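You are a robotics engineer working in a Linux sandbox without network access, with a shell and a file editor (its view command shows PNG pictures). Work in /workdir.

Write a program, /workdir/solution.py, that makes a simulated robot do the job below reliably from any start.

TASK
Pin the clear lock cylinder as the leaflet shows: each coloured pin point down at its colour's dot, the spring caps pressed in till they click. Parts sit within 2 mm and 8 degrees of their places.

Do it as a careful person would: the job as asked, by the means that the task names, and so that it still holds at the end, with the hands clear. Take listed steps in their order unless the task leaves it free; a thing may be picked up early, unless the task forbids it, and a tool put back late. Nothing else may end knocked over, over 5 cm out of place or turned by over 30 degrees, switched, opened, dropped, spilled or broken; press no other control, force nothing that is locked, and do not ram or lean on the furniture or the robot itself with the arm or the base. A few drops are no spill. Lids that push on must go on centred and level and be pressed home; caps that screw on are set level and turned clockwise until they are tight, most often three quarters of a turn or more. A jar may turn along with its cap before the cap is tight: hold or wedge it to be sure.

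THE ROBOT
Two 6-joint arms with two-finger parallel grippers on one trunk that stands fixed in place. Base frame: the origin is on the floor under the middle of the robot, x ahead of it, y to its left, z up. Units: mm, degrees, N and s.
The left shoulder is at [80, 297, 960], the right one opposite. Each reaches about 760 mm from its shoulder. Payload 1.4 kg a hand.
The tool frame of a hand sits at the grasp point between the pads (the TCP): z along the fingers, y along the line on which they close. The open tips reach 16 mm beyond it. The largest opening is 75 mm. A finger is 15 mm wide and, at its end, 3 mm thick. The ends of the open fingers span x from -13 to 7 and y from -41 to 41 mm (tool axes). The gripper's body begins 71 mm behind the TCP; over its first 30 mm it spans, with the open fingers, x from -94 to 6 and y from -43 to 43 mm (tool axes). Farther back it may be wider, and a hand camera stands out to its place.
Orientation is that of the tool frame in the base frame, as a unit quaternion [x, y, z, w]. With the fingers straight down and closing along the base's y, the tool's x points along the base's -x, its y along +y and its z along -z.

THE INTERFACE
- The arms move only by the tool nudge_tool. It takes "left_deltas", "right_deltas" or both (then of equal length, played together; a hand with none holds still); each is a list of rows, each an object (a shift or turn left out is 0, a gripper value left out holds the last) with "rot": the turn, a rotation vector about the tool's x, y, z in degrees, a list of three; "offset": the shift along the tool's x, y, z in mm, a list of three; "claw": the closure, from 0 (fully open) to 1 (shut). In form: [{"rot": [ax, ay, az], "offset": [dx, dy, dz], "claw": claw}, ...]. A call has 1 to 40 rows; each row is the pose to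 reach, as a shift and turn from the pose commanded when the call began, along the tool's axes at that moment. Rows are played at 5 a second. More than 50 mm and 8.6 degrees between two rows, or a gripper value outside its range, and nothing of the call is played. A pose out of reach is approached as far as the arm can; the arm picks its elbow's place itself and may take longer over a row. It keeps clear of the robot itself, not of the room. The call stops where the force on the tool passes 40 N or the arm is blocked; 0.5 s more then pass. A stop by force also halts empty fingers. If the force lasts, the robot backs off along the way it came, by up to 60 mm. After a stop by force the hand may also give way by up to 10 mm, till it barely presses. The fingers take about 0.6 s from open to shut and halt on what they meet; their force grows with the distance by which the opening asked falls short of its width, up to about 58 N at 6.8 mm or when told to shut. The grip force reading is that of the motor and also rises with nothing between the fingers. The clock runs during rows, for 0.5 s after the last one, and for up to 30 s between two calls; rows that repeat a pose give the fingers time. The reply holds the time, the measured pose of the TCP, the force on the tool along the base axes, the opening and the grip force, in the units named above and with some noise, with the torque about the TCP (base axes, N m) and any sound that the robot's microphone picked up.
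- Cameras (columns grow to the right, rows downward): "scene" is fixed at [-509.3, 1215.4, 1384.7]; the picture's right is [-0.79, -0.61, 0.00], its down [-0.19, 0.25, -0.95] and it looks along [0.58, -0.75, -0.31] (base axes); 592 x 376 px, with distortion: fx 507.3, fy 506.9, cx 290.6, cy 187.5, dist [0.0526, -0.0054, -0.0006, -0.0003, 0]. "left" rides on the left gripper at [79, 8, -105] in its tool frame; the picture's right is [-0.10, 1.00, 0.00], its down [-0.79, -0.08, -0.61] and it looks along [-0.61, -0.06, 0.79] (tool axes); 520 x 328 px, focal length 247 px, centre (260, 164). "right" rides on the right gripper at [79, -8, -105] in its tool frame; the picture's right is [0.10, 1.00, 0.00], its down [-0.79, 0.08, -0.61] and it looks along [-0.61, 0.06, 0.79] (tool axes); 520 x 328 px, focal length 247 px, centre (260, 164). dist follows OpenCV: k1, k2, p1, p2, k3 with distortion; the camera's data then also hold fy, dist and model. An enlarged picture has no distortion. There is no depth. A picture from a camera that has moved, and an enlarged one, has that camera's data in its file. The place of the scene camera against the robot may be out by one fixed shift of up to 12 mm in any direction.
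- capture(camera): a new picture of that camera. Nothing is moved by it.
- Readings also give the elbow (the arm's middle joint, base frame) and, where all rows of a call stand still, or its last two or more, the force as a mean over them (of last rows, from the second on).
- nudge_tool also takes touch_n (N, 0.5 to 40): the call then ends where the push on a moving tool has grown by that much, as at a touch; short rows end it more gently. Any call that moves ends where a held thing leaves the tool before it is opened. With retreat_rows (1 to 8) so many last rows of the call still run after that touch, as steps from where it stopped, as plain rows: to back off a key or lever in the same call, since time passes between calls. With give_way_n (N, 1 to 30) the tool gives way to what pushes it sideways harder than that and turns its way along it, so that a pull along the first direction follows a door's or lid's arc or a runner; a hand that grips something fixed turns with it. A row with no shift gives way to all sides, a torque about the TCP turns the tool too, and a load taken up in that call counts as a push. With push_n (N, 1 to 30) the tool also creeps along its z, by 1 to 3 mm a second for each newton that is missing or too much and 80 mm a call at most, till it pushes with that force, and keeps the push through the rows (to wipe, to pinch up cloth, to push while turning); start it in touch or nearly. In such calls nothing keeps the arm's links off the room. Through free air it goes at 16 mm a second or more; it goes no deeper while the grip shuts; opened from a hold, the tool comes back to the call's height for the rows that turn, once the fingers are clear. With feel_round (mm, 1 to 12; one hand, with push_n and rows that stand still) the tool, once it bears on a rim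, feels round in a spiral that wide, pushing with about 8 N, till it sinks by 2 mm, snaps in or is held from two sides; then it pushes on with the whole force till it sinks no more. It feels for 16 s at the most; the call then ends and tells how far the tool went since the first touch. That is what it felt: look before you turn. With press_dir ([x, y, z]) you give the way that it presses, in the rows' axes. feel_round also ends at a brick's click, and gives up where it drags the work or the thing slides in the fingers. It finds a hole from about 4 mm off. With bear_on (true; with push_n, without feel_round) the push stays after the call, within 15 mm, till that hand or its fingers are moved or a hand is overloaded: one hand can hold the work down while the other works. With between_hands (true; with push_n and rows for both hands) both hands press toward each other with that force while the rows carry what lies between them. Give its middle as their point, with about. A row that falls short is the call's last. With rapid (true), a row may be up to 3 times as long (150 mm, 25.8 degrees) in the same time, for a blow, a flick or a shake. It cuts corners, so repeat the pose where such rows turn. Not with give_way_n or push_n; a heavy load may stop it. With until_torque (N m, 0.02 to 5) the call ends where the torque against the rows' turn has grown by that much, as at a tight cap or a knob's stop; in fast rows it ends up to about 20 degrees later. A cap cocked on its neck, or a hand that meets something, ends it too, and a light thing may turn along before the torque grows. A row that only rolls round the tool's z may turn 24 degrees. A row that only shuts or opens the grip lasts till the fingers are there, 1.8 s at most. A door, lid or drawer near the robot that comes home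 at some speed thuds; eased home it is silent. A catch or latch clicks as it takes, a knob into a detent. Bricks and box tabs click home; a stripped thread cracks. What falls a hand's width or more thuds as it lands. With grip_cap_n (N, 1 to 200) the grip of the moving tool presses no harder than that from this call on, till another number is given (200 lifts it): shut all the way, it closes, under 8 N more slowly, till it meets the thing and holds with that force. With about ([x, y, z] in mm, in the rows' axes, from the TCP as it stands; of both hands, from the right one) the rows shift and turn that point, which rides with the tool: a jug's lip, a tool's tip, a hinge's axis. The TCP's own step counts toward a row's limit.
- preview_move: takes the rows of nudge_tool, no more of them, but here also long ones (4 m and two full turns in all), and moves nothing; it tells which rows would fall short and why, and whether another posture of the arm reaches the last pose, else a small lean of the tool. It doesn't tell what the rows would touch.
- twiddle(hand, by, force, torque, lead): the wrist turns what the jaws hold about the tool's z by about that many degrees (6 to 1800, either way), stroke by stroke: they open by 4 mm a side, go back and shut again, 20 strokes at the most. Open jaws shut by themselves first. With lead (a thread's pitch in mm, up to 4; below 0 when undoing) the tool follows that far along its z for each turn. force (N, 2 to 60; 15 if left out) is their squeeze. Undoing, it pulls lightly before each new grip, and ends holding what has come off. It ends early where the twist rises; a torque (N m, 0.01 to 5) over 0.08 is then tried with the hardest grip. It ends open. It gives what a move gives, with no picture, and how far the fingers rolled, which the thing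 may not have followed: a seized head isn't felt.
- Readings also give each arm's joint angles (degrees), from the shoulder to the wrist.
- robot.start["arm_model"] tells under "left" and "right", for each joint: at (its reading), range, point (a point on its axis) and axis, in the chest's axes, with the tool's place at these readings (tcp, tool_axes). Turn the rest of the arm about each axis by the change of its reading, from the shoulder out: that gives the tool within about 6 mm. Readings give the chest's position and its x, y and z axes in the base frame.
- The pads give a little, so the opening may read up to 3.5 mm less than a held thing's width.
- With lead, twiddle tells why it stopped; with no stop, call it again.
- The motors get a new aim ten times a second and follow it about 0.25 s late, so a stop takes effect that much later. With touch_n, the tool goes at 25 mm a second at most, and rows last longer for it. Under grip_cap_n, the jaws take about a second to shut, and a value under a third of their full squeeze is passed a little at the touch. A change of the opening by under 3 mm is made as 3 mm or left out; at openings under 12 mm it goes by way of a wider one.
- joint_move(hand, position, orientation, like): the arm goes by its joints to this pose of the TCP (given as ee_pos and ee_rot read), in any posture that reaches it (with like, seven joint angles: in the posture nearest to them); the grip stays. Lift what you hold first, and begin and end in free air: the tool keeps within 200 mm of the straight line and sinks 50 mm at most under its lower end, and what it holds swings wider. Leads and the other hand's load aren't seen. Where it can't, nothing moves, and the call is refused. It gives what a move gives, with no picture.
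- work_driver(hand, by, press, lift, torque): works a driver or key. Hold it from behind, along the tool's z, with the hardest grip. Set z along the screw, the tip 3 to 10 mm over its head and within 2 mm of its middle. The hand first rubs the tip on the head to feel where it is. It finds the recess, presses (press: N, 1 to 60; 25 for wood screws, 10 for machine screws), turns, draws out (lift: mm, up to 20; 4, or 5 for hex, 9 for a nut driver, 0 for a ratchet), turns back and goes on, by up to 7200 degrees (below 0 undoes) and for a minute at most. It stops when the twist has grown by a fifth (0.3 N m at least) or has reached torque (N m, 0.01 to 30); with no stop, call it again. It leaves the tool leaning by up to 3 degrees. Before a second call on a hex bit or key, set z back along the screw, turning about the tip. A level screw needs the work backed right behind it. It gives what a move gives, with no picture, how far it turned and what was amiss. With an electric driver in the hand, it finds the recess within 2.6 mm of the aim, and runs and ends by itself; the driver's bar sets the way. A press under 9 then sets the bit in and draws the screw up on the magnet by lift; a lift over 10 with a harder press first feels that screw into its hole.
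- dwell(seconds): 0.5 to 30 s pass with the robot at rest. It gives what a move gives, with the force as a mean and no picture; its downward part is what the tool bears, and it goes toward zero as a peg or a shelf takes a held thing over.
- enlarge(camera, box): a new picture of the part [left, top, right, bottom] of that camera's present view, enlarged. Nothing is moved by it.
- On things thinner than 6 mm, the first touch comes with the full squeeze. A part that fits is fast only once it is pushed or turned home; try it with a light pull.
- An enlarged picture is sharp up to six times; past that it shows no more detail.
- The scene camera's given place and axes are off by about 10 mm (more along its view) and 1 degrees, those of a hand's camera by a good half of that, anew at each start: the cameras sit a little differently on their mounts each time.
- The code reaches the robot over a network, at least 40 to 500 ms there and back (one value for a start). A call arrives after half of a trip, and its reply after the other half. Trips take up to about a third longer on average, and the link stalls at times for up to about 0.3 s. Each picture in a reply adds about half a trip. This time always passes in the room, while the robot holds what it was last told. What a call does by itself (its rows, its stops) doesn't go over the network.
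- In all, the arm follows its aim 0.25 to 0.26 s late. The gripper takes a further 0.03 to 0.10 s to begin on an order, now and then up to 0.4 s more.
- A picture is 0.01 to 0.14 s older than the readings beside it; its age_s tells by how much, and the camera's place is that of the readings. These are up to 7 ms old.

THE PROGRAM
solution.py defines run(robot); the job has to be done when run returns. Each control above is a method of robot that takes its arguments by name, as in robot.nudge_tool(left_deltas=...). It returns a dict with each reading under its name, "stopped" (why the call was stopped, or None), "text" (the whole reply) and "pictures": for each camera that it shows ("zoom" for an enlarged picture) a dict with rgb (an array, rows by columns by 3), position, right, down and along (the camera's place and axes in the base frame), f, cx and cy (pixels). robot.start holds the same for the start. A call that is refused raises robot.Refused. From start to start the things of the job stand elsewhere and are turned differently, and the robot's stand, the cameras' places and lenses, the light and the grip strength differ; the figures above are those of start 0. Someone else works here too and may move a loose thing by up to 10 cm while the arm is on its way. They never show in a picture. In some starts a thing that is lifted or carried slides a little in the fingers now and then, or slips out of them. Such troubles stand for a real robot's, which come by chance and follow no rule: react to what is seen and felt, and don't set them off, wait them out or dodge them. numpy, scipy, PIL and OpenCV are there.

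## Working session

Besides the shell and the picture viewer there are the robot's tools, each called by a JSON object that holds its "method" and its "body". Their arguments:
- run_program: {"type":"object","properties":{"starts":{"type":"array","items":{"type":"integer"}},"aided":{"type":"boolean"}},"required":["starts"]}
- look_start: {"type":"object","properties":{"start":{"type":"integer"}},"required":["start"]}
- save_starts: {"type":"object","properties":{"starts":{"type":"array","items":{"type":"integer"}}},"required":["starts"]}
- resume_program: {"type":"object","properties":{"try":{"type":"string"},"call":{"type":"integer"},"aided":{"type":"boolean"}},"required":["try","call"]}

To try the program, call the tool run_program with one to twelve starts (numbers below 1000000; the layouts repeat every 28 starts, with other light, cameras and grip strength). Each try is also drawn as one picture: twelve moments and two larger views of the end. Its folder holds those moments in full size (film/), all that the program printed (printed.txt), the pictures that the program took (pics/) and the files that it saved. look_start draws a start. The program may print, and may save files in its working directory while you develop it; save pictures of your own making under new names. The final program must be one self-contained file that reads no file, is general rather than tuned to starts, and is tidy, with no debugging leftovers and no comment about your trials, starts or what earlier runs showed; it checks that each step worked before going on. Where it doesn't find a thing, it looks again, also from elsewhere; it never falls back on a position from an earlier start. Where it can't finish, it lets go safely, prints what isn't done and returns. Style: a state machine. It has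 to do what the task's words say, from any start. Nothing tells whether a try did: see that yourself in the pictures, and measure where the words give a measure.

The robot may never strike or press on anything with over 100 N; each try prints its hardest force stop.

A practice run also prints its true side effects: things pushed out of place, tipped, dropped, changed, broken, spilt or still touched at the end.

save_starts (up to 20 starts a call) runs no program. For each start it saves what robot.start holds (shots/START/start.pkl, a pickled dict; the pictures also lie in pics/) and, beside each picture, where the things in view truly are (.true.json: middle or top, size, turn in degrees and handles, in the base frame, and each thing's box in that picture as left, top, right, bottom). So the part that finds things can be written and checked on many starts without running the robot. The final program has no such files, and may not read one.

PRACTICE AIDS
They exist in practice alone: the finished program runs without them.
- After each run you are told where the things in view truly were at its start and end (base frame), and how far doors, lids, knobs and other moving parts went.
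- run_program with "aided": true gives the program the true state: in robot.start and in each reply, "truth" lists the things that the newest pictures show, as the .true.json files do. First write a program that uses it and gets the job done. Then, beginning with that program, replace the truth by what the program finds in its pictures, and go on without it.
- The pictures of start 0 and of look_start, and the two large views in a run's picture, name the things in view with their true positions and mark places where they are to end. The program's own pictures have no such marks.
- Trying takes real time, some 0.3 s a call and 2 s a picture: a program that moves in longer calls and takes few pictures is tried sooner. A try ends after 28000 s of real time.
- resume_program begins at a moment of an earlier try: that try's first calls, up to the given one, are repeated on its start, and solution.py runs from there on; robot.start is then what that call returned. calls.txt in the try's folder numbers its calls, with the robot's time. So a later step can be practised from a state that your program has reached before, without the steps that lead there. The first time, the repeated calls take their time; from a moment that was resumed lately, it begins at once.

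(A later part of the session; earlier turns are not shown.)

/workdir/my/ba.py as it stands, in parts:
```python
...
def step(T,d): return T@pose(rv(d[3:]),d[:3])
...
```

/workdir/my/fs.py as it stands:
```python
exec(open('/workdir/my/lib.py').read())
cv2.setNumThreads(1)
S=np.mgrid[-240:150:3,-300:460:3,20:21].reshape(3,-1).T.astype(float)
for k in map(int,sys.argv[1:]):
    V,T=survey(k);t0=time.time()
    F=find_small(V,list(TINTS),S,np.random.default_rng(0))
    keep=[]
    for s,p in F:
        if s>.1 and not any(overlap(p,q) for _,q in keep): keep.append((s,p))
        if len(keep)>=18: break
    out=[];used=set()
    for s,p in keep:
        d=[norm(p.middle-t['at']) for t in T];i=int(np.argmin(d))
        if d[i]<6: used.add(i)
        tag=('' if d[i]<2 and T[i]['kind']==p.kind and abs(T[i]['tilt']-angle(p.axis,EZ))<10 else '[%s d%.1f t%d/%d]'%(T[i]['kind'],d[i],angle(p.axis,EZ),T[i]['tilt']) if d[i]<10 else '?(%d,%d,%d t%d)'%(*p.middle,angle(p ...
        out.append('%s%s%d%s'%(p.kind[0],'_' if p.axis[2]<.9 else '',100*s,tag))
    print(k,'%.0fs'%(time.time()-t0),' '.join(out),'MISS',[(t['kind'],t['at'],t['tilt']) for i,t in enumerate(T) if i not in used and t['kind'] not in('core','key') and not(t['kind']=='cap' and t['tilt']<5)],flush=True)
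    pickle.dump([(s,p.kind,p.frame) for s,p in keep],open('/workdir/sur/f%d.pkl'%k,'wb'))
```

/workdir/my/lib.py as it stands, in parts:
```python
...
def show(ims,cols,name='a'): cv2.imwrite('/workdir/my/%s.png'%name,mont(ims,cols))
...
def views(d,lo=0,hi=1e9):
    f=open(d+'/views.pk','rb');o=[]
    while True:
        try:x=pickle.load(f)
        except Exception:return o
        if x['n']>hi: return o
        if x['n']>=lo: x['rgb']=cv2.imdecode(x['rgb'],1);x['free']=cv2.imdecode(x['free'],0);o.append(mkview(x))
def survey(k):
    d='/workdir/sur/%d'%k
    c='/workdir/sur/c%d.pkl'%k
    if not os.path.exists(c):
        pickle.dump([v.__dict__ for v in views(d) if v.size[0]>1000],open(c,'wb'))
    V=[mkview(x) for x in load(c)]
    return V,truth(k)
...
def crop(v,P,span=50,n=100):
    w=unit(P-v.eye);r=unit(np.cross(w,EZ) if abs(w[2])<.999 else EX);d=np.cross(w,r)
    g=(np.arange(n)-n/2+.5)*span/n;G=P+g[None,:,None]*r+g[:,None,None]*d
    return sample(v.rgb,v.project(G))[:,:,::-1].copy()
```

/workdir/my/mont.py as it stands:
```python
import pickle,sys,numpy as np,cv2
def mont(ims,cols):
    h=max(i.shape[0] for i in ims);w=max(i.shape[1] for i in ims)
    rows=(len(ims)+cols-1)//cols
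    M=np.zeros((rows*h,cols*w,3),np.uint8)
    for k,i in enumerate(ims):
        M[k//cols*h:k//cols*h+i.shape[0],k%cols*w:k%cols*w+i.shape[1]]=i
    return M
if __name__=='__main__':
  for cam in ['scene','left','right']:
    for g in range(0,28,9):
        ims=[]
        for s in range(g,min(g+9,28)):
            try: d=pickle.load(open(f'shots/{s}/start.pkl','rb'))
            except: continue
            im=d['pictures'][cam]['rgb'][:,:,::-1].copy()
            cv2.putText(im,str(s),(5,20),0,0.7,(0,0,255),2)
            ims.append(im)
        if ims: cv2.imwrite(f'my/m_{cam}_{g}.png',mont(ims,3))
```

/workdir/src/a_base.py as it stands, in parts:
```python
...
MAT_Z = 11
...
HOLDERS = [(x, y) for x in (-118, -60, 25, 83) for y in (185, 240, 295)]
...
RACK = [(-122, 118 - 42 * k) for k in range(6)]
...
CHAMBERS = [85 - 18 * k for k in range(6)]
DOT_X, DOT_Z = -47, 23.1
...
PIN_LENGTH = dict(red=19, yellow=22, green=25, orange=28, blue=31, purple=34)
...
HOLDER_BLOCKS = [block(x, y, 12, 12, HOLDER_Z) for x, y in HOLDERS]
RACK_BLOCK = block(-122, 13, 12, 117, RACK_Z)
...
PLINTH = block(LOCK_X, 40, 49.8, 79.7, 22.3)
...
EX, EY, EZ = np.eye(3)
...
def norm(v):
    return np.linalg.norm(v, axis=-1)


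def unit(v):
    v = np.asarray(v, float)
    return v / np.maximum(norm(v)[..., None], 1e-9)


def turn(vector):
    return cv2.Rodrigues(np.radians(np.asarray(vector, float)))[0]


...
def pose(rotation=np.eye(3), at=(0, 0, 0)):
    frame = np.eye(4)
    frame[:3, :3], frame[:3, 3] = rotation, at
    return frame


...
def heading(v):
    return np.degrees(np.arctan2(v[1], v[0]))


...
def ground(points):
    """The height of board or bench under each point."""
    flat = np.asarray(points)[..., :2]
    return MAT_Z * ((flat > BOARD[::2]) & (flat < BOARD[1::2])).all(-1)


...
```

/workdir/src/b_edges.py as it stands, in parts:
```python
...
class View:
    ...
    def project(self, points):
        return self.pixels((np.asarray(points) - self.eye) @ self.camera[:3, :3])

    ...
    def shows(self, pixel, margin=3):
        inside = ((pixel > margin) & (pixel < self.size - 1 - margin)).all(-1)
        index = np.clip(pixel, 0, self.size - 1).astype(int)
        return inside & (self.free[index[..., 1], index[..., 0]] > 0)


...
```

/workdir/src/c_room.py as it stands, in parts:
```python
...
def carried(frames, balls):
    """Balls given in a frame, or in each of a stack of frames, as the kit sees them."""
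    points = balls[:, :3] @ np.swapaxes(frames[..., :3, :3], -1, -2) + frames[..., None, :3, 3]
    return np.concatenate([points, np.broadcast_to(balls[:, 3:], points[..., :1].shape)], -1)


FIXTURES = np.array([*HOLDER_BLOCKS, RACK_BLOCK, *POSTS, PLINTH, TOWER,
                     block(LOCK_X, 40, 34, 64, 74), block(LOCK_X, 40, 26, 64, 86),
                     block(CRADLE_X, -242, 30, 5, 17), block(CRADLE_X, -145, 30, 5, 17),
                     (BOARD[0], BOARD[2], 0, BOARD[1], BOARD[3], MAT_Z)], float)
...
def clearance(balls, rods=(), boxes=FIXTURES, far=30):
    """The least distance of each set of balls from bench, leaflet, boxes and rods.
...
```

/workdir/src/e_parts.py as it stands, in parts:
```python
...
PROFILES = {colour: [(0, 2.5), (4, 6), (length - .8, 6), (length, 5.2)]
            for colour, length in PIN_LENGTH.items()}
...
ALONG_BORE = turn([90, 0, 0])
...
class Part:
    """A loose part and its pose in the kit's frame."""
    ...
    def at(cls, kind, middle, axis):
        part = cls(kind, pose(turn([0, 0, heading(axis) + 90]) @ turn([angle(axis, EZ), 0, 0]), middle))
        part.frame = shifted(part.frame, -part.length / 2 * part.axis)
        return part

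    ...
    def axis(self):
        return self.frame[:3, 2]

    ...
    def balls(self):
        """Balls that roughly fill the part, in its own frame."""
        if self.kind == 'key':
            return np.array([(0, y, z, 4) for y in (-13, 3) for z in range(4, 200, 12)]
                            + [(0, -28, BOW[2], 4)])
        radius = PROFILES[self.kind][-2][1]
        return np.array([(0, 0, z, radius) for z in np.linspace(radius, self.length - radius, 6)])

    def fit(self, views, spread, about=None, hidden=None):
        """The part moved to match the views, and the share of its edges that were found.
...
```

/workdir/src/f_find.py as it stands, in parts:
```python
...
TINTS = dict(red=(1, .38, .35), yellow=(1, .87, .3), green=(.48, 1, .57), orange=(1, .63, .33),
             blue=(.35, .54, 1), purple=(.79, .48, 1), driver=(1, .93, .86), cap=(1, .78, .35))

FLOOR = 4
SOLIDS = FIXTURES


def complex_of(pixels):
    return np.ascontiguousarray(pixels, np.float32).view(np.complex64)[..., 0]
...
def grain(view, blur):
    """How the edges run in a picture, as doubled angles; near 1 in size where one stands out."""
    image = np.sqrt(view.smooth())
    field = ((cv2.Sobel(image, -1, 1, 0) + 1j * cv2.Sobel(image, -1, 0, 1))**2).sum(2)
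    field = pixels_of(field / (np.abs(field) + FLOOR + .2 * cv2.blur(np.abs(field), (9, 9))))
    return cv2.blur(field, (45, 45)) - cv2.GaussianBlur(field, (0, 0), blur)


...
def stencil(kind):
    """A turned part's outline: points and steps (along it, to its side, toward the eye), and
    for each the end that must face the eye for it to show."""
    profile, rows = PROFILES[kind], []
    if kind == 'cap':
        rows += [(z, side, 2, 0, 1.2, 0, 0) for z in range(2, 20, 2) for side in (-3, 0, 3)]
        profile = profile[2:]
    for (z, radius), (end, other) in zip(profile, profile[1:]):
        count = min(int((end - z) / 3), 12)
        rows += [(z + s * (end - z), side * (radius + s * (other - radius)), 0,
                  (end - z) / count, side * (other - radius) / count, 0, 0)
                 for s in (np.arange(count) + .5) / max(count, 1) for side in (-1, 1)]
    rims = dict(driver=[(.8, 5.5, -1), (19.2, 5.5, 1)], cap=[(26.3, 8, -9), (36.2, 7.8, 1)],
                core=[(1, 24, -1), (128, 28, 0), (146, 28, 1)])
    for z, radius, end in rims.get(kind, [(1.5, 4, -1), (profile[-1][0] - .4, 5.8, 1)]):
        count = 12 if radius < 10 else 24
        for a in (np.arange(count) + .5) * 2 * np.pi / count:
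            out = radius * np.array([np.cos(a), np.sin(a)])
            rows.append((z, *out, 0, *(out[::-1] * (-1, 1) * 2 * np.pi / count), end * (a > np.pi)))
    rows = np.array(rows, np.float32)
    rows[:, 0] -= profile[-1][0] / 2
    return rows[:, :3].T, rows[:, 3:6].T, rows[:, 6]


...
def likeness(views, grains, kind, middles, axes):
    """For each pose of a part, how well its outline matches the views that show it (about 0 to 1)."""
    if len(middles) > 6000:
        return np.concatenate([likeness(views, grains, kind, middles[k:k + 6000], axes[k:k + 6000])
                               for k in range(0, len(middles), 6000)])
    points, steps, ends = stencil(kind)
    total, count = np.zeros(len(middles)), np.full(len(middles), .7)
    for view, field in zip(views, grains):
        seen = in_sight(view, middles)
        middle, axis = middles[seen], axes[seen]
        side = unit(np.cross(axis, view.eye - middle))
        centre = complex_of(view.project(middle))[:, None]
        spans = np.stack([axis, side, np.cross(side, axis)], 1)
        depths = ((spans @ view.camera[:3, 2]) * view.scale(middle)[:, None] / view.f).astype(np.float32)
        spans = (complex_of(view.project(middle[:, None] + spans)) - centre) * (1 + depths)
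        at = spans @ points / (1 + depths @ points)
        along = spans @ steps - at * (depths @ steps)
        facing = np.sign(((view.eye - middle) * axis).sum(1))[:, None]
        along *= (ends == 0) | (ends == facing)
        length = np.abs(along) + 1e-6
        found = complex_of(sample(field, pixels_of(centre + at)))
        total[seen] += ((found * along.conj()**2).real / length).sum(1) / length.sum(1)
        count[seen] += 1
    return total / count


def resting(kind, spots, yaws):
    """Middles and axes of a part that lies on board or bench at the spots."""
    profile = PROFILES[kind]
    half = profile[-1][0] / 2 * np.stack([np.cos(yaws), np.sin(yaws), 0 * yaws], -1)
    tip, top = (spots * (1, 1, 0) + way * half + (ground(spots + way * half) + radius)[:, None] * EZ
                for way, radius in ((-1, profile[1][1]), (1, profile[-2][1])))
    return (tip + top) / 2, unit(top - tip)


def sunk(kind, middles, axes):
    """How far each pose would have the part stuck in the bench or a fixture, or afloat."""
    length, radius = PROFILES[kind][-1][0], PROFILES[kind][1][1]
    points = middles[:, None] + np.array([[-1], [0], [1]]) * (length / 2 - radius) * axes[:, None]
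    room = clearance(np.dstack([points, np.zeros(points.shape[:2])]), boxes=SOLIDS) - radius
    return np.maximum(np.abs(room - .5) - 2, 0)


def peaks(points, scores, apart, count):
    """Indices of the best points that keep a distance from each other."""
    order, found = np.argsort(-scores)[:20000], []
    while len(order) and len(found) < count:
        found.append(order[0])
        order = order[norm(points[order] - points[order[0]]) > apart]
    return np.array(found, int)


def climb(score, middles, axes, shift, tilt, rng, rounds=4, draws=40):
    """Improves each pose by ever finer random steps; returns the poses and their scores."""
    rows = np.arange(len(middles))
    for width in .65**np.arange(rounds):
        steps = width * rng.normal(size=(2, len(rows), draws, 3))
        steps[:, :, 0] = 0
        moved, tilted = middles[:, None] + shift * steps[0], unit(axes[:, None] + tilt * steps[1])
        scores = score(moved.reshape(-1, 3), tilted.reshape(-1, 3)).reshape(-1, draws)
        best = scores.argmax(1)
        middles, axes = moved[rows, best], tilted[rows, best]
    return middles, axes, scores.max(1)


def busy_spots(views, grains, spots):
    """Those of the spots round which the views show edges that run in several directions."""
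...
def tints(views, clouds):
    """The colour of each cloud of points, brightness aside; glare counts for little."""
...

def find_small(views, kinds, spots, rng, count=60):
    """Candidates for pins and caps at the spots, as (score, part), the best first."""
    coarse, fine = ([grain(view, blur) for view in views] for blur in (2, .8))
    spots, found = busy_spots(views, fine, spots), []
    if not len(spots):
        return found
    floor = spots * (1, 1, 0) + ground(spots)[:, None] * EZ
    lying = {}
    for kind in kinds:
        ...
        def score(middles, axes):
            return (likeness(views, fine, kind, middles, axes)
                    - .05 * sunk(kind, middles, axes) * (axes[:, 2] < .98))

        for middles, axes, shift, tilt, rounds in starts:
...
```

View /workdir/my/a.png

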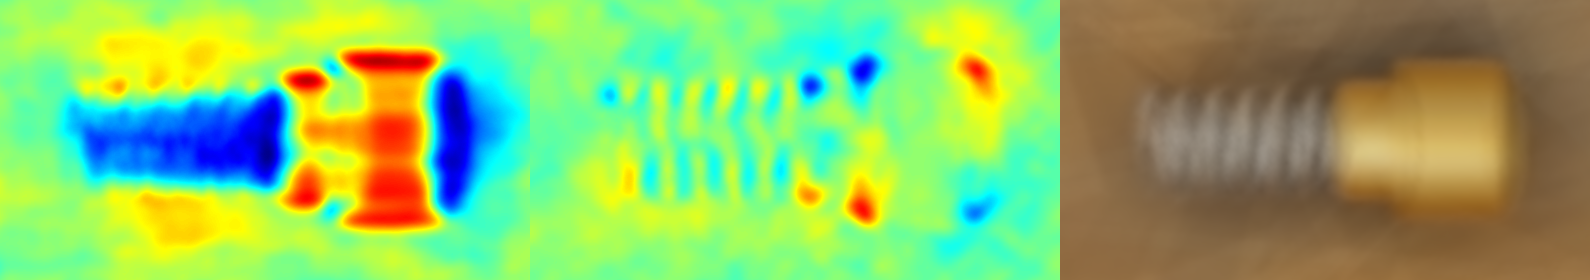

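```bash
cd /workdir && python3 - <<'E'
s=open('src/f_find.py').read()
s=s.replace('''        rows += [(z, side, 2, 0, 1.2, 0, 0) for z in range(2, 20, 2) for side in (-3, 0, 3)]
''','''        rows += [(z, side, 2, 0, 2, 0, 0) for z in range(1, 20, 2) for side in (-3, 0, 3)]
        rows += [(31.5, side, 7, 5, 0, 0, 0) for side in (-3.5, 0, 3.5)]
''').replace("cap=[(26.3, 8, -9), (36.2, 7.8, 1)]","cap=[(20, 5.5, -9), (36.2, 7.8, 1)]")
s=s.replace("    return total / count\n","    return total / count * (1.2 if kind == 'cap' else 1)\n")
s=s.replace('''            return (likeness(views, fine, kind, middles, axes)
                    - .05 * sunk(kind, middles, axes) * (axes[:, 2] < .98))
''','''            return likeness(views, fine, kind, middles, axes) - .05 * sunk(kind, middles, axes)
''').replace('''    return np.maximum(np.abs(room - .5) - 2, 0)
''','''    in_holder = (norm(middles[:, None, :2] - HOLDERS).min(1) < 2) & (axes[:, 2] > .98)
    return np.maximum(np.abs(room - .5) - 2, 0) * ~in_holder
''')
open('src/f_find.py','w').write(s)
E
export OMP_NUM_THREADS=1 OPENBLAS_NUM_THREADS=1; python3 my/fs.py $(seq 0 13) > /tmp/a.txt & python3 my/fs.py $(seq 14 27) > /tmp/b.txt; wait; cat /tmp/a.txt /tmp/b.txt | sed 's/MISS \[\]//'
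```

```text
0 17s g49 b49 y48 p47 d44 c_43?(-91,-124,20 t98) o42 d41 d39 d38 d38 d33 r_31[red d2.5 t85/90] d_25?(22,276,16 t97) c_23?(3,344,11 t119) d_22?(22,221,17 t86) d22?(-60,294,21 t3) d_22?(80,166,18 t75) 
1 15s y59 b55 p52 r50 g49 o49 d49 d_47 d_47 d43 c_42?(-156,28,18 t86) d41 c_40 c_38?(-164,-107,13 t106) d34 d28?(-117,184,21 t3) d_26?(85,-285,18 t63) d_24?(-213,-230,6 t85) 
2 15s b52 r51 g51 y50 p49 d47 d46 c_46?(-154,-88,19 t93) c_45 d45 d43 d42 o40 d39 c_25?(-166,-37,9 t117) o_25?(-166,-11,6 t74) d_25?(-143,-27,17 t92) o_21?(135,354,8 t103) 
3 19s y59 b55 p51 d47 g46 d46 d43 d42 o42 r_41[red d0.7 t101/90] c_41 c_41?(-152,-12,18 t83) d41 d39 y_36?(-150,23,18 t70) d_28?(127,-12,16 t98) d_25?(127,49,16 t102) y_24?(-139,-280,17 t107) 
4 15s b52 p49 y48 d48 r47 d_47 d46 g46 o45 d42 c_42?(-92,-74,18 t87) c_41?(-145,-6,17 t88) c_36?(-151,-47,18 t86) c_34[cap d2.0 t86/84] d32 d_30?(128,-17,16 t81) d29?(-117,183,21 t5) r28[driver d0.8 t1/0] 
5 18s p51 g50 y49 r49 c_49 d49 b47 d_46 d45 d45 c_43?(-85,-81,18 t83) o43 d42 c_41?(-151,31,17 t80) d36 c_34?(-166,-18,13 t62) d_29?(-141,-23,16 t87) d_25?(-153,-34,16 t86) 
6 15s c_51?(-141,-82,18 t81) b50 g50 p49 y47 d45 d_44[driver d1.0 t112/69] d44 d43 d42 c_42 r41 d41 c_40?(-150,-13,18 t87) o40 c_35 o_25?(-11,353,14 t92) d_23?(128,30,15 t93) 
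7 15s b51 p50 o48 g48 c_46?(-180,-41,8 t95) r46 d44 c_44 y43 c_42 d40 d38 d37 d35 d_29?(-144,43,16 t101) r27[driver d0.9 t1/0] d_26?(127,-10,15 t87) d_23?(-213,-283,5 t98) 
8 16s r54 b53 p53 d48 g47 y46 c_45 d45 d44 d44 o43 d38 d34 d25?(-117,294,20 t3) o_23?(-43,354,4 t90) d_22?(125,-285,17 t118) d_22?(-150,327,16 t105) d_22?(-219,76,4 t88) 
9 16s b55 y55 g54 p51 r49 d46 o45 d45 d44 d43 d43 c_36 d34 y_29[cap d9.8 t108/78] d_27?(-120,-112,19 t69) d_26?(127,30,15 t94) d_24?(127,-7,15 t91) d_23?(127,72,15 t91) MISS [('cap', array([-157.,   93.,   17.]), 78)]
10 15s y56 b51 c_47?(-146,-88,18 t81) g46 p45 c_43?(-153,0,16 t89) d43 c_42 d42 r41 c_40?(-166,-43,12 t55) d39 o39 d33 r28[driver d0.6 t0/0] d_26?(-213,-298,6 t82) y26[driver d1.7 t0/0] d_25?(-115,-111,16 t84) 
11 16s p52 b51 y_49 g_48[green d2.3 t89/90] d45 r45 o43 d43 d43 c_42?(-164,58,14 t113) c_41?(-168,28,14 t56) d38 d37 r35[driver d0.7 t1/0] d_29?(87,-290,15 t86) d_25?(-217,400,8 t83) d_25?(-121,-286,18 t80) d_24?(-150,-290,16 t91) 
12 19s y55 b53 d50 g50 p47 r46 d46 c_46?(-96,-99,18 t81) o46 d42 c_42 c_41 d41 d40 d32 d_23?(128,-12,15 t89) d22?(-59,239,20 t2) o_22?(4,354,8 t97) 
13 16s r52 b52 p50 y49 g48 o47 c_47?(-196,-17,7 t91) c_46?(-198,-73,6 t82) d46 d45 c_43?(-201,24,6 t80) c_42 d40 d40 d37 d36 d_25?(128,-10,15 t87) o_24?(-96,-252,17 t87) 
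14 18s g50 y50 r50 b49 d48 p47 d47 d44 o43 d42 c_41?(-102,-114,17 t82) d36 d31 y_22?(139,352,5 t99) d_21?(128,-3,16 t103) y_21?(5,352,7 t108) d_21?(128,30,15 t94) d_21?(-123,221,19 t81) 
15 16s y53 p52 b50 g50 r49 d49 d47 d46 o44 c_39 d36 d_35?(-172,-109,9 t121) d34 c_33?(-183,48,6 t87) d32 d_29?(-123,-288,16 t98) d_28?(-115,-111,18 t94) d_24?(-136,-288,16 t87) 
16 21s b53 y53 c_49?(-77,-62,18 t85) p49 c_48?(-152,-13,19 t94) r48 o48 g48 c_44 d_44 d43 d42 d42 c_41?(-189,33,7 t87) d41 d_38 c_38?(-148,-104,18 t94) d_23?(128,331,15 t91) 
17 16s y52 b52 g50 p48 d47 r46 d45 d44 d44 d44 o43 d43 c_40?(-179,34,6 t85) y_24?(17,-183,16 t92) d_24?(4,-195,15 t96) d_24?(128,-12,15 t89) d_22?(-120,-111,17 t107) d_22?(127,30,15 t90) 
18 17s o54 y53 g52 b52 d51 r49 p47 d47 d41 d40 d39 c_39?(-98,-87,18 t81) d37 c_34?(-150,-65,19 t89) o_24?(-18,354,4 t93) d_24?(128,-11,15 t89) d_24?(128,30,15 t95) o_22?(6,354,5 t93) 
19 16s b53 p52 o52 y_51 g50 r50 d48 d47 c_47?(-190,-23,7 t89) d46 c_39?(-168,-109,12 t55) d39 c_39?(-172,24,6 t87) d37 d33 y_28?(-96,-252,17 t102) d_25?(127,-12,16 t90) d_24?(85,-289,16 t78) 
20 15s y54 r53 b52 p51 d_46 c_46?(-183,-68,7 t88) g45 d45 d45 o44 c_42?(-152,7,17 t82) d40 c_39[cap d1.1 t94/84] d38 d34 d_28?(101,-290,16 t86) d_27?(87,-290,15 t84) d_25?(-122,-287,16 t75) 
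21 16s o56 p50 y50 g50 c_48 r46 d44 d43 d41 b41 d40 d40 d38 y_30?(-173,-78,8 t79) d26?(-118,240,20 t2) d_24?(128,31,15 t94) d_24?(-218,394,5 t86) d_23?(127,70,16 t100) 
22 17s y55 b54 r50 p50 g46 o43 d42 c_40 d40 d40 c_39?(-85,-62,19 t87) d37 c_37?(-170,-109,11 t100) c_36?(-167,46,13 t111) d35 d35 d_28?(127,-18,16 t94) d_27?(128,3,15 t89) 
23 14s r53 b53 g50 d50 d48 y48 p48 c_44?(-144,-93,18 t83) d44 o42 c_41[cap d2.2 t95/84] d36 d35 c_33[cap d2.2 t104/117] d32 d_26?(128,-13,15 t92) d_25?(127,60,16 t96) d_25?(127,31,15 t90) 
24 16s b54 y54 p49 g47 r47 c_45?(-186,-47,7 t87) d45 c_44?(-92,-89,19 t94) o44 d43 d43 d_43 d42 c_41?(-185,21,6 t83) d38 c_36 y_26?(20,-272,18 t82) d_24?(-117,-111,16 t98) 
25 14s o51 r49 b47 d46 d45 p45 d44 y43 d43 g42 d41 c_37 d35 y_29?(-207,-256,7 t107) d27?(-59,295,20 t2) d_26?(127,2,15 t91) d_26?(-214,-134,4 t90) d_25?(-215,-67,5 t94) 
26 16s y54 b54 p54 r50 o47 c_44[cap d2.6 t93/84] c_42 d42 c_41?(-89,-125,18 t79) d37 c_37?(-146,-40,18 t85) g36 d35 d34 d33 d33 d_29?(128,-11,15 t89) d_28?(127,31,16 t100) 
27 16s y52 b50 o49 r48 g48 c_45 d43 d39 d39 d39 d36 p_32[purple d4.9 t113/67] r29[driver d0.7 t0/0] d_28?(-214,-8,6 t103) d_27?(126,-12,16 t87) d_26?(-68,221,17 t71) o_24?(146,142,11 t93) d_23?(127,30,16 t83) 
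```

```bash
cd /workdir && python3 - <<'E'
s=open('src/e_parts.py').read()
s=s.replace('''        radius = PROFILES[self.kind][-2][1]
        return np.array([(0, 0, z, radius) for z in np.linspace(radius, self.length - radius, 6)])
''','''        profile = np.array(PROFILES[self.kind])
        return np.array([(0, 0, z, np.interp(z, *profile.T))
                         for z in np.linspace(profile[1, 1], self.length - profile[-2, 1], 5)])
''')
open('src/e_parts.py','w').write(s)
s=open('src/f_find.py').read()
s=s.replace("FLOOR = 4\nSOLIDS = FIXTURES\n\n\n","").replace("+ FLOOR +","+ 4 +")
a=s.index("def resting(");b=s.index("def peaks(")
s=s[:a]+'''def terrain(points):
    """The height of what a small part would rest on under each point."""
    boxes, flat = np.array([*HOLDER_BLOCKS, RACK_BLOCK, PLINTH], np.float32), points[..., :2]
    height = ground(points).astype(float)
    for box in boxes:
        height[((flat > box[:2]) & (flat < box[3:5])).all(-1)] = box[5]
    return height


def resting(kind, spots, yaws, rng):
    """Middles and axes of a part that lies at the spots, sloping at random over any step."""
    part = Part(kind, pose())
    along, radii = part.balls()[:, 2] - part.length / 2, part.balls()[:, 3]
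    flat = np.stack([np.cos(yaws), np.sin(yaws), 0 * yaws], -1)
    under = terrain(spots[:, None] + 1.2 * along[:, None] * flat[:, None])
    rise = (under[:, -1] - under[:, 0]) * rng.uniform(.3, 1.6, len(spots)) + radii[-1] - radii[0]
    axes = unit(flat + rise[:, None] / (along[-1] - along[0] + 5) * EZ)
    return np.c_[spots[:, :2], (under + radii - along * axes[:, 2:]).max(1)], axes


def sunk(kind, middles, axes):
    """How far each pose would have the part stuck in the bench or a fixture, or afloat."""
    part = Part(kind, pose())
    balls = np.tile(part.balls()[::2], (len(middles), 1, 1))
    balls[..., :3] = middles[:, None] + (balls[..., 2:3] - part.length / 2) * axes[:, None]
    in_holder = (norm(middles[:, None, :2] - HOLDERS).min(1) < 2) & (axes[:, 2] > .98)
    return np.maximum(np.abs(clearance(balls, far=8) - .4) - 1.6, 0) * ~in_holder


'''+s[b:]
a=s.index("def find_small(")
s=s[:a]+'''def discord(views, kind, middles, axes):
    """How far the colour that the views show at each pose is from the kind's own."""
    cloud = np.random.default_rng(0).uniform(-2.5, 2.5, (16, 3))
    seen = 1 - tints(views, (middles + (PROFILES[kind][-1][0] / 2 - 7) * axes)[:, None] + cloud)
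    wanted = 1 - np.array(TINTS[kind])
    return norm(seen - np.clip(seen @ wanted / (wanted @ wanted), .5, 1.4)[:, None] * wanted)


class Search:
    """Looks for loose parts in a set of views."""

    def __init__(self, views):
        self.views, self.rng = views, np.random.default_rng(0)
        self.coarse, self.fine = ([grain(view, blur) for view in views] for blur in (2, .8))

    def score(self, kind, middles, axes):
        stuck = 0 if kind == 'core' else sunk(kind, middles, axes)
        return likeness(self.views, self.fine, kind, middles, axes) - .05 * stuck

    def lying(self, kind, spots, turns, count):
        """The most promising ways for a part to lie at the spots."""
        yaws = (np.arange(turns) + self.rng.random((len(spots), 1))) * 2 * np.pi / turns
        middles, axes = resting(kind, np.repeat(spots, turns, 0), yaws.ravel(), self.rng)
        best = peaks(middles + 6 * axes, likeness(self.views, self.coarse, kind, middles, axes), 6, count)
        return middles[best], axes[best]

    def refine(self, kind, middles, axes, shift, tilt):
        """The best few of many rough poses, made exact, as (score, part)."""
        score = functools.partial(self.score, kind)
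        for draws, kept in ((30, 20), (150, 12)):
            middles, axes, scores = climb(score, middles, axes, shift, tilt, self.rng, draws)
            if kind != 'core':
                scores -= 1.2 * np.maximum(discord(self.views, kind, middles, axes) - .06, 0)
            best = peaks(middles + 6 * axes, scores, 4, kept)
            middles, axes, scores = middles[best], axes[best], scores[best]
        return [(value, Part.at(kind, middle, axis)) for value, middle, axis in zip(scores, middles, axes)]

    def small(self, kinds, spots):
        """Candidates for pins and caps at the spots, as (score, part), the best first."""
        spots, found, lying = busy_spots(self.views, self.fine, spots), [], {}
        for kind in kinds if len(spots) else []:
            length = PROFILES[kind][-1][0]
            shape = kind if kind == 'cap' else 'driver' if length < 24 else 'orange'
            if shape not in lying:
                lying[shape] = self.lying(shape, spots, *((18, 250) if kind == 'cap' else (9, 60)))
            middles, axes = lying[shape]
            if kind in PIN_LENGTH:
                middles, axes = np.tile(middles, (2, 1)), np.vstack([axes, -axes])
            found += self.refine(kind, middles, axes, 2, np.array([.15, .15, .25]))
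            if kind != 'cap':
                middles, axes = np.c_[spots[:, :2], ground(spots) + length / 2], np.tile(EZ, (len(spots), 1))
                best = peaks(middles, likeness(self.views, self.coarse, kind, middles, axes), 8, 30)
                found += self.refine(kind, middles[best], axes[best], np.array([1, 1, 0]), 0)
        return sorted(found, key=lambda entry: -entry[0])

    def core(self, spots):
        middles, axes = self.lying('core', spots, 30, 150)
        return max(self.refine('core', middles, axes, 3, .07), key=lambda entry: entry[0])


def overlap(a, b):
    ours, theirs = (carried(part.frame, part.balls()) for part in (a, b))
    return (norm(ours[:, None, :3] - theirs[:, :3]) < .65 * (ours[:, 3:] + theirs[:, 3])).any()
'''
s=s.replace("def climb(score, middles, axes, shift, tilt, rng, rounds=4, draws=40):","def climb(score, middles, axes, shift, tilt, rng, draws):").replace("for width in .65**np.arange(rounds):","for width in .65**np.arange(6):")
open('src/f_find.py','w').write(s)
E
sed -i 's/F=find_small(V,list(TINTS),S,np.random.default_rng(0))/F=Search(V).small(list(TINTS),S)/' my/fs.py
python3 - <<'E'
s=open('/workdir/my/fs.py').read()
s=s.replace("        out.append(","        if s>.31 and tag=='' and p.axis[2]>.9: continue\n        out.append(")
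s=s.replace("    print(k,'%.0fs'","""    sh=[Part.at('cap',(x,y,30.2),EZ).fit(V,np.diag([.4,.4,.4,1,1,.1])**2)[1] for x,y in RACK]
    n=sum(x>.5 for x in sh)+sum(p.kind=='cap' and s>.3 for s,p in keep);out.append('RACK '+' '.join('%d'%(100*x) for x in sh)+(' N=%d'%n if n!=6 else ''))
    print(k,'%.0fs'""").replace("len(keep)>=18","len(keep)>=18 or s<.27")
open('/workdir/my/fs.py','w').write(s)
E
export OMP_NUM_THREADS=1 OPENBLAS_NUM_THREADS=1; python3 my/fs.py $(seq 0 13) > /tmp/a.txt & python3 my/fs.py $(seq 14 27) > /tmp/b.txt; wait; cat /tmp/a.txt /tmp/b.txt | sed 's/MISS \[\]//'
```

```text
0 23s c_43?(-92,-124,21 t98) r_31 RACK 82 83 82 77 84 29 
1 23s d_47 d_47 c_42?(-164,-106,16 t116) c_42?(-156,28,18 t88) c_41 o_27?(38,346,11 t77) RACK 77 21 23 75 78 20 
2 23s c_46?(-154,-88,19 t93) c_45 c_36?(-154,-28,16 t89) RACK 27 82 82 76 19 27 
3 24s r_42[red d1.3 t100/90] c_41 c_41?(-152,-12,18 t83) c_40?(-158,24,18 t77) d_28?(127,-11,16 t92) RACK 26 84 20 22 83 81 
4 21s d_47 c_42?(-91,-74,19 t88) c_42?(-145,-6,17 t88) c_38 c_36?(-151,-47,19 t88) r28[driver d0.5 t0/0] d_27?(-115,-111,17 t83) RACK 85 23 85 15 17 22 
5 23s c_49 d_45 c_43?(-85,-81,18 t82) c_41?(-151,32,17 t81) c_37?(-166,-19,14 t58) RACK 27 75 26 23 75 33 
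6 24s c_52?(-141,-82,18 t82) d_44[driver d1.0 t111/69] c_42 c_41?(-150,-13,18 t83) c_37 RACK 25 81 18 17 82 18 
7 21s c_47?(-180,-41,7 t82) c_44 c_43 r28[driver d0.9 t0/0] d_26?(127,-10,15 t90) RACK 25 26 83 84 18 83 
8 23s c_46 RACK 82 19 81 84 84 83 
9 22s c_40 c_36 d_26?(127,30,16 t85) RACK 22 21 76 71 68 77 
10 21s c_48?(-146,-88,17 t80) c_44?(-152,0,17 t93) c_43 c_40?(-166,-42,13 t56) r30[driver d0.6 t0/0] d30 y28[driver d1.9 t0/0] d_27?(-213,-298,5 t97) RACK 21 86 82 25 23 29 
11 21s y_50 g_48[green d2.2 t88/90] c_42?(-168,28,14 t55) r35[driver d0.6 t0/0] c_32?(-164,58,14 t113) d_29?(87,-290,16 t95) RACK 74 80 16 19 84 81 
12 23s c_46?(-96,-99,18 t81) c_43 c_41 RACK 22 75 22 82 83 24 
13 22s c_47?(-196,-17,7 t90) c_46?(-198,-73,7 t81) c_43?(-201,24,7 t81) c_43 RACK 21 81 22 20 22 80 
14 23s c_42?(-102,-115,17 t81) d_33?(-115,287,24 t84) d_29?(79,177,23 t91) d29 RACK 79 79 78 81 78 23 
15 22s c_41 c_35?(-163,-111,13 t46) c_33?(-183,48,8 t88) d_29?(-123,-287,16 t87) o_28[driver d8.8 t88/0] o_26?(74,186,24 t89) RACK 20 72 9 75 71 14 
16 22s c_49?(-77,-62,18 t85) c_49?(-152,-13,19 t92) c_45[cap d2.9 t95/84] d_44 c_42?(-189,33,7 t85) c_38?(-148,-103,19 t81) d_38 RACK 25 84 25 22 24 25 
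17 23s c_40?(-179,34,6 t85) RACK 88 83 26 85 83 85 
18 23s c_39?(-98,-87,17 t80) c_34?(-150,-65,18 t83) o_26?(24,231,23 t90) RACK 84 77 82 79 21 27 
19 21s y_51 c_48?(-190,-23,8 t90) c_39?(-168,-109,13 t56) c_39?(-172,24,7 t89) y_28?(-96,-252,17 t102) RACK 83 74 20 75 14 20 
20 23s c_46?(-183,-68,7 t82) d_46 c_43?(-152,7,19 t91) c_40 d_28?(101,-290,16 t86) d_25?(85,-290,16 t93) RACK 33 87 81 20 20 83 
21 21s c_48 y_31?(-173,-78,8 t78) d_30?(-162,-71,18 t129) RACK 76 22 75 78 80 21 N=5 
22 22s c_41 c_40?(-86,-61,21 t94) c_39?(-171,-108,13 t104) c_36?(-167,46,13 t112) d_28?(127,-18,16 t94) d_27?(127,2,16 t93) RACK 23 80 20 82 20 22 
23 20s c_46?(-144,-93,17 t81) c_42 c_34 d30 RACK 25 80 23 81 77 23 
24 21s c_46?(-186,-47,9 t90) c_45?(-92,-88,20 t95) d_43 c_41?(-184,21,7 t88) c_39 y_27?(18,-272,16 t97) o_27?(74,186,23 t90) RACK 83 23 84 20 23 25 
25 19s c_36 y_29?(-208,-256,6 t108) d_29?(-116,183,24 t80) d_26?(127,2,15 t90) RACK 76 22 68 80 80 80 
26 20s c_44 c_43 c_41?(-89,-125,17 t85) c_37?(-146,-40,18 t85) d30 d_29?(128,-11,15 t90) d_27?(127,31,16 t80) RACK 21 26 78 80 20 24 
27 22s p_50[purple d2.1 t113/67] c_46[cap d2.0 t91/84] r32[driver d0.7 t0/0] c_28?(123,-295,16 t53) c_28?(-60,189,27 t61) o_27?(-59,286,24 t93) d_27?(127,-12,16 t83) RACK 24 79 79 78 77 71 
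```

```bash
cd /workdir && cat > my/t.py <<'E'
exec(open('/workdir/my/lib.py').read())
ims=[]
for k,P in [(21,(-168,-75,12)),(27,(-54,220,22)),(15,(-163,-111,13)),(11,(-164,58,14))]:
    V,T=survey(k);P=np.array(P,float)
    S=[v for v in V if v.shows(v.project(P),8)];S.sort(key=lambda v:-unit(v.eye-P)[2])
    for v in (S*6)[:6]:
        ims.append(crop(v,P,70,200))
show(ims,6)
E
python3 my/t.py
```

```text
(no output)
```

View /workdir/my/a.png

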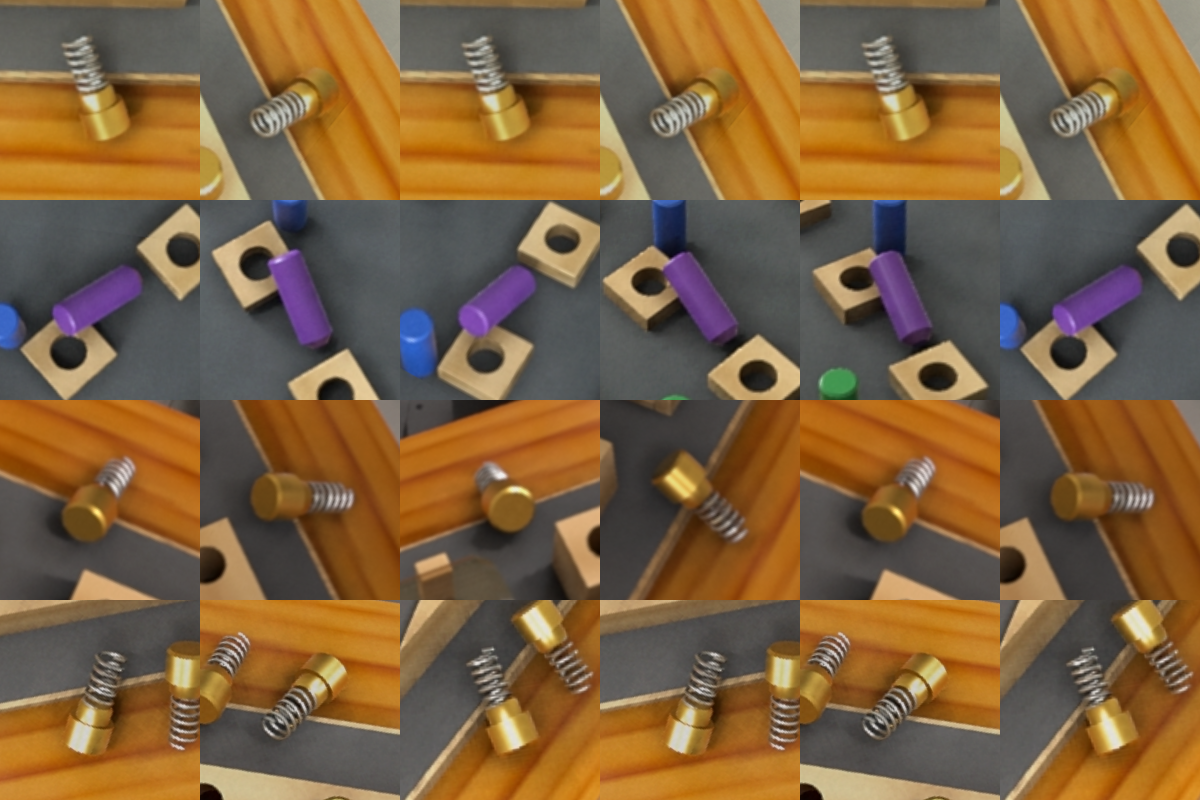

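```bash
cd /workdir && python3 - <<'E'
s=open('src/f_find.py').read()
s=s.replace('''    return norm(seen - np.clip(seen @ wanted / (wanted @ wanted), .5, 1.4)[:, None] * wanted)
''','''    depth = np.clip(seen @ wanted / (wanted @ wanted), *((0, 2.5) if kind == 'driver' else (.5, 1.4)))
    return norm(seen - depth[:, None] * wanted)
''')
s=s.replace('''        stuck = 0 if kind == 'core' else sunk(kind, middles, axes)
        return likeness(self.views, self.fine, kind, middles, axes) - .05 * stuck
''','''        unlikely = 0
        if kind != 'core':
            perched = (terrain(middles) > MAT_Z) & (axes[:, 2] < .98)
            unlikely = .05 * sunk(kind, middles, axes) + .07 * perched
        return likeness(self.views, self.fine, kind, middles, axes) - unlikely
''')
a=s.index("    def core(self, spots):");b=s.index("def overlap")
s=s[:a]+'''    def core(self, spots):
        """The best candidate for the core, rolled so that its mark lies where the views show red."""
        middles, axes = self.lying('core', spots, 30, 100)
        score, core = max(self.refine('core', middles, axes, 3, .07), key=lambda entry: entry[0])
        rolls = np.array([pose(turn(roll * EZ)) for roll in range(-100, 101, 2)])
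        stripe = np.array([(0, 28, z, 0) for z in range(133, 144)], float)
        seen = tints(self.views, carried(core.frame @ rolls, stripe)[..., :3])
        redness = seen[:, 0] - seen[:, 1] + .5 * seen[:, 2]
        redness -= cv2.blur(redness, (1, 15)).ravel()
        self.redness = redness.max()
        return score, Part('core', core.frame @ rolls[redness.argmax()])


def either_way(part, views, spread):
    """Fits a part; a key pin is tried with its point at either end."""
    tries = [part] + [Part.at(part.kind, part.middle, -part.axis)] * (part.kind in PIN_LENGTH)
    return max((guess.fit(views, spread) for guess in tries), key=lambda result: result[1])


def read_dots(views):
    """The colours of the dots in the chambers' order, and by how much that beats the next best."""
    disc = np.random.default_rng(0).uniform(-2.3, 2.3, (20, 3)) * (1, 1, 0)
    seen = unit(1 - tints(views, np.array([(DOT_X, y, DOT_Z) for y in CHAMBERS])[:, None] + disc))
    ranked = sorted((sum(norm(dot - unit(1 - np.array(TINTS[colour]))) for dot, colour in zip(seen, order)),
                     order) for order in itertools.permutations(PIN_LENGTH))
    return ranked[0][1], ranked[1][0] - ranked[0][0]


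'''+s[b:]
open('src/f_find.py','w').write(s)
E
cat > my/fc.py <<'E'
exec(open('/workdir/my/lib.py').read())
cv2.setNumThreads(1)
S=np.mgrid[-200:120:6,-520:-80:6,20:21].reshape(3,-1).T.astype(float)
for k in map(int,sys.argv[1:]):
    V,T=survey(k);t0=time.time();se=Search(V)
    s,p=se.core(S);t=[t for t in T if t['kind']=='core'][0]
    q,sh=p.fit(V,np.diag([1.5,1.5,1.5,2,2,4])**2)
    key,ks=Part('key',pose(ALONG_BORE,(82,-82,44.8))).fit(V,np.diag([1,1,1,1,1,1])**2)
    o,m=read_dots(V)
    print(k,'%.0fs %.2f red %.2f sh %.2f'%(time.time()-t0,s,se.redness,sh),p.middle-t['at'],q.middle-t['at'],round(heading(q.axis)),t['yaw'],'roll %.0f'%np.degrees(np.arcsin(q.frame[2,0])),'key %.2f'%ks,''.join(c[0] for c in o),'%.2f'%m,flush=True)
    pickle.dump((q.frame,key.frame,o),open('/workdir/sur/k%d.pkl'%k,'wb'))
E
export OMP_NUM_THREADS=1 OPENBLAS_NUM_THREADS=1; python3 my/fc.py $(seq 0 13) > /tmp/a.txt & python3 my/fc.py $(seq 14 27) > /tmp/b.txt; wait; cat /tmp/a.txt /tmp/b.txt
```

```text
0 3s 0.25 red 0.32 sh 0.90 [-3.04 -1.05 -4.97] [-0.28  0.09  0.44] 166 166.0 roll -12 key 0.78 goyrpb 0.03
1 3s 0.29 red 0.33 sh 0.73 [-0.39 -0.17  1.3 ] [-0.1  -0.02  0.86] 21 21.0 roll -0 key 0.83 gporyb 0.41
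2 3s 0.27 red 0.33 sh 0.73 [-0.11 -0.15  0.34] [-0.05  0.27  0.78] 178 178.0 roll -0 key 0.72 gporyb 0.46
3 3s 0.30 red 0.33 sh 0.80 [ 0.25 -0.32  0.04] [ 0.21 -0.35 -0.02] -159 -159.0 roll 2 key 0.84 gporyb 0.50
4 3s 0.33 red 0.29 sh 0.85 [-0.35 -0.09  1.26] [-0.36 -0.27  0.93] 73 73.0 roll 0 key 0.73 gporyb 0.49
5 3s 0.32 red 0.33 sh 0.86 [ 0.26 -1.    0.75] [-0.16 -0.64  0.6 ] 125 125.0 roll -1 key 0.68 gporyb 0.50
6 4s 0.27 red 0.34 sh 0.69 [0.39 0.03 0.49] [0.32 0.11 0.72] -109 -109.0 roll 0 key 0.80 gporyb 0.50
7 3s 0.26 red 0.33 sh 0.75 [-0.48  0.81  2.1 ] [-0.21 -0.08  0.93] -92 -92.0 roll 0 key 0.84 gporyb 0.49
8 3s 0.36 red 0.32 sh 0.86 [-0.02  0.04  0.05] [-0.25 -0.39  0.52] 73 73.0 roll 0 key 0.80 gporyb 0.49
9 3s 0.22 red 0.34 sh 0.65 [-0.01  0.18  0.28] [ 0.08 -0.09  0.51] -90 -90.0 roll 0 key 0.82 gporyb 0.50
10 3s 0.25 red 0.26 sh 0.75 [ 0.24 -0.56  0.33] [ 0.12 -0.43  0.47] -9 -9.0 roll -0 key 0.79 gporyb 0.43
11 3s 0.25 red 0.01 sh 0.51 [  0.24 -18.47   0.7 ] [  0.07 -18.05   0.46] -90 -90.0 roll -34 key 0.84 gporyb 0.49
12 4s 0.31 red 0.32 sh 0.86 [-0.6   0.19  0.6 ] [-0.51  0.2   0.63] 89 89.0 roll 0 key 0.77 gporyb 0.50
13 3s 0.27 red 0.35 sh 0.72 [0.01 0.02 0.18] [-0.06 -0.1   0.2 ] -90 -90.0 roll -0 key 0.88 gporyb 0.50
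14 4s 0.25 red 0.30 sh 0.64 [-0.2  -0.03  0.72] [-0.09 -0.12  0.65] -91 -91.0 roll 0 key 0.79 gporyb 0.48
15 3s 0.31 red 0.34 sh 0.71 [-0.14 -0.18  0.2 ] [-0.09 -0.09  0.37] -90 -90.0 roll -0 key 0.80 gporyb 0.51
16 3s 0.32 red 0.34 sh 0.84 [-0.09 -0.43  0.82] [-0.12 -0.4   0.77] -170 -170.0 roll -0 key 0.78 gporyb 0.50
17 3s 0.36 red 0.32 sh 0.85 [ 0.47  0.28 -0.79] [-0.09 -0.21  0.68] 58 58.0 roll 1 key 0.83 gporyb 0.45
18 4s 0.34 red 0.25 sh 0.78 [-0.03  0.39 -0.03] [-0.19  0.41 -0.12] 16 16.0 roll -1 key 0.80 gporyb 0.47
19 3s 0.26 red 0.35 sh 0.71 [-0.25  0.14  0.08] [-0.04 -0.13  0.16] -90 -90.0 roll 0 key 0.85 gporyb 0.43
20 3s 0.31 red 0.36 sh 0.80 [-0.11 -0.   -0.  ] [-0.03 -0.03  0.2 ] -90 -90.0 roll -0 key 0.89 gporyb 0.48
21 3s 0.31 red 0.34 sh 0.74 [0.09 0.03 0.49] [ 0.   -0.11  0.3 ] -90 -90.0 roll 0 key 0.73 gporyb 0.50
22 3s 0.24 red 0.27 sh 0.73 [-0.53 -0.49  1.05] [-0.59 -0.42  0.74] -156 -156.0 roll -0 key 0.72 gporyb 0.47
23 3s 0.21 red 0.35 sh 0.77 [-0.37 -0.35 -0.6 ] [ 0.05 -0.11  0.36] -90 -90.0 roll 0 key 0.84 gporyb 0.45
24 3s 0.26 red 0.35 sh 0.79 [ 0.45 -0.11 -0.19] [0.06 0.31 0.65] 10 10.0 roll -0 key 0.83 gporyb 0.49
25 3s 0.27 red 0.28 sh 0.79 [ 0.87 -0.46  2.1 ] [ 0.28 -0.5   0.88] 150 150.0 roll 0 key 0.86 gporyb 0.51
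26 3s 0.27 red 0.33 sh 0.71 [ 0.56 -0.56 -0.16] [ 0.35 -0.2   0.43] -96 -96.0 roll 0 key 0.77 gporyb 0.49
27 3s 0.29 red 0.34 sh 0.67 [0.23 0.31 0.14] [-0.11  0.39  0.32] -170 -170.0 roll -0 key 0.74 gporyb 0.40
```

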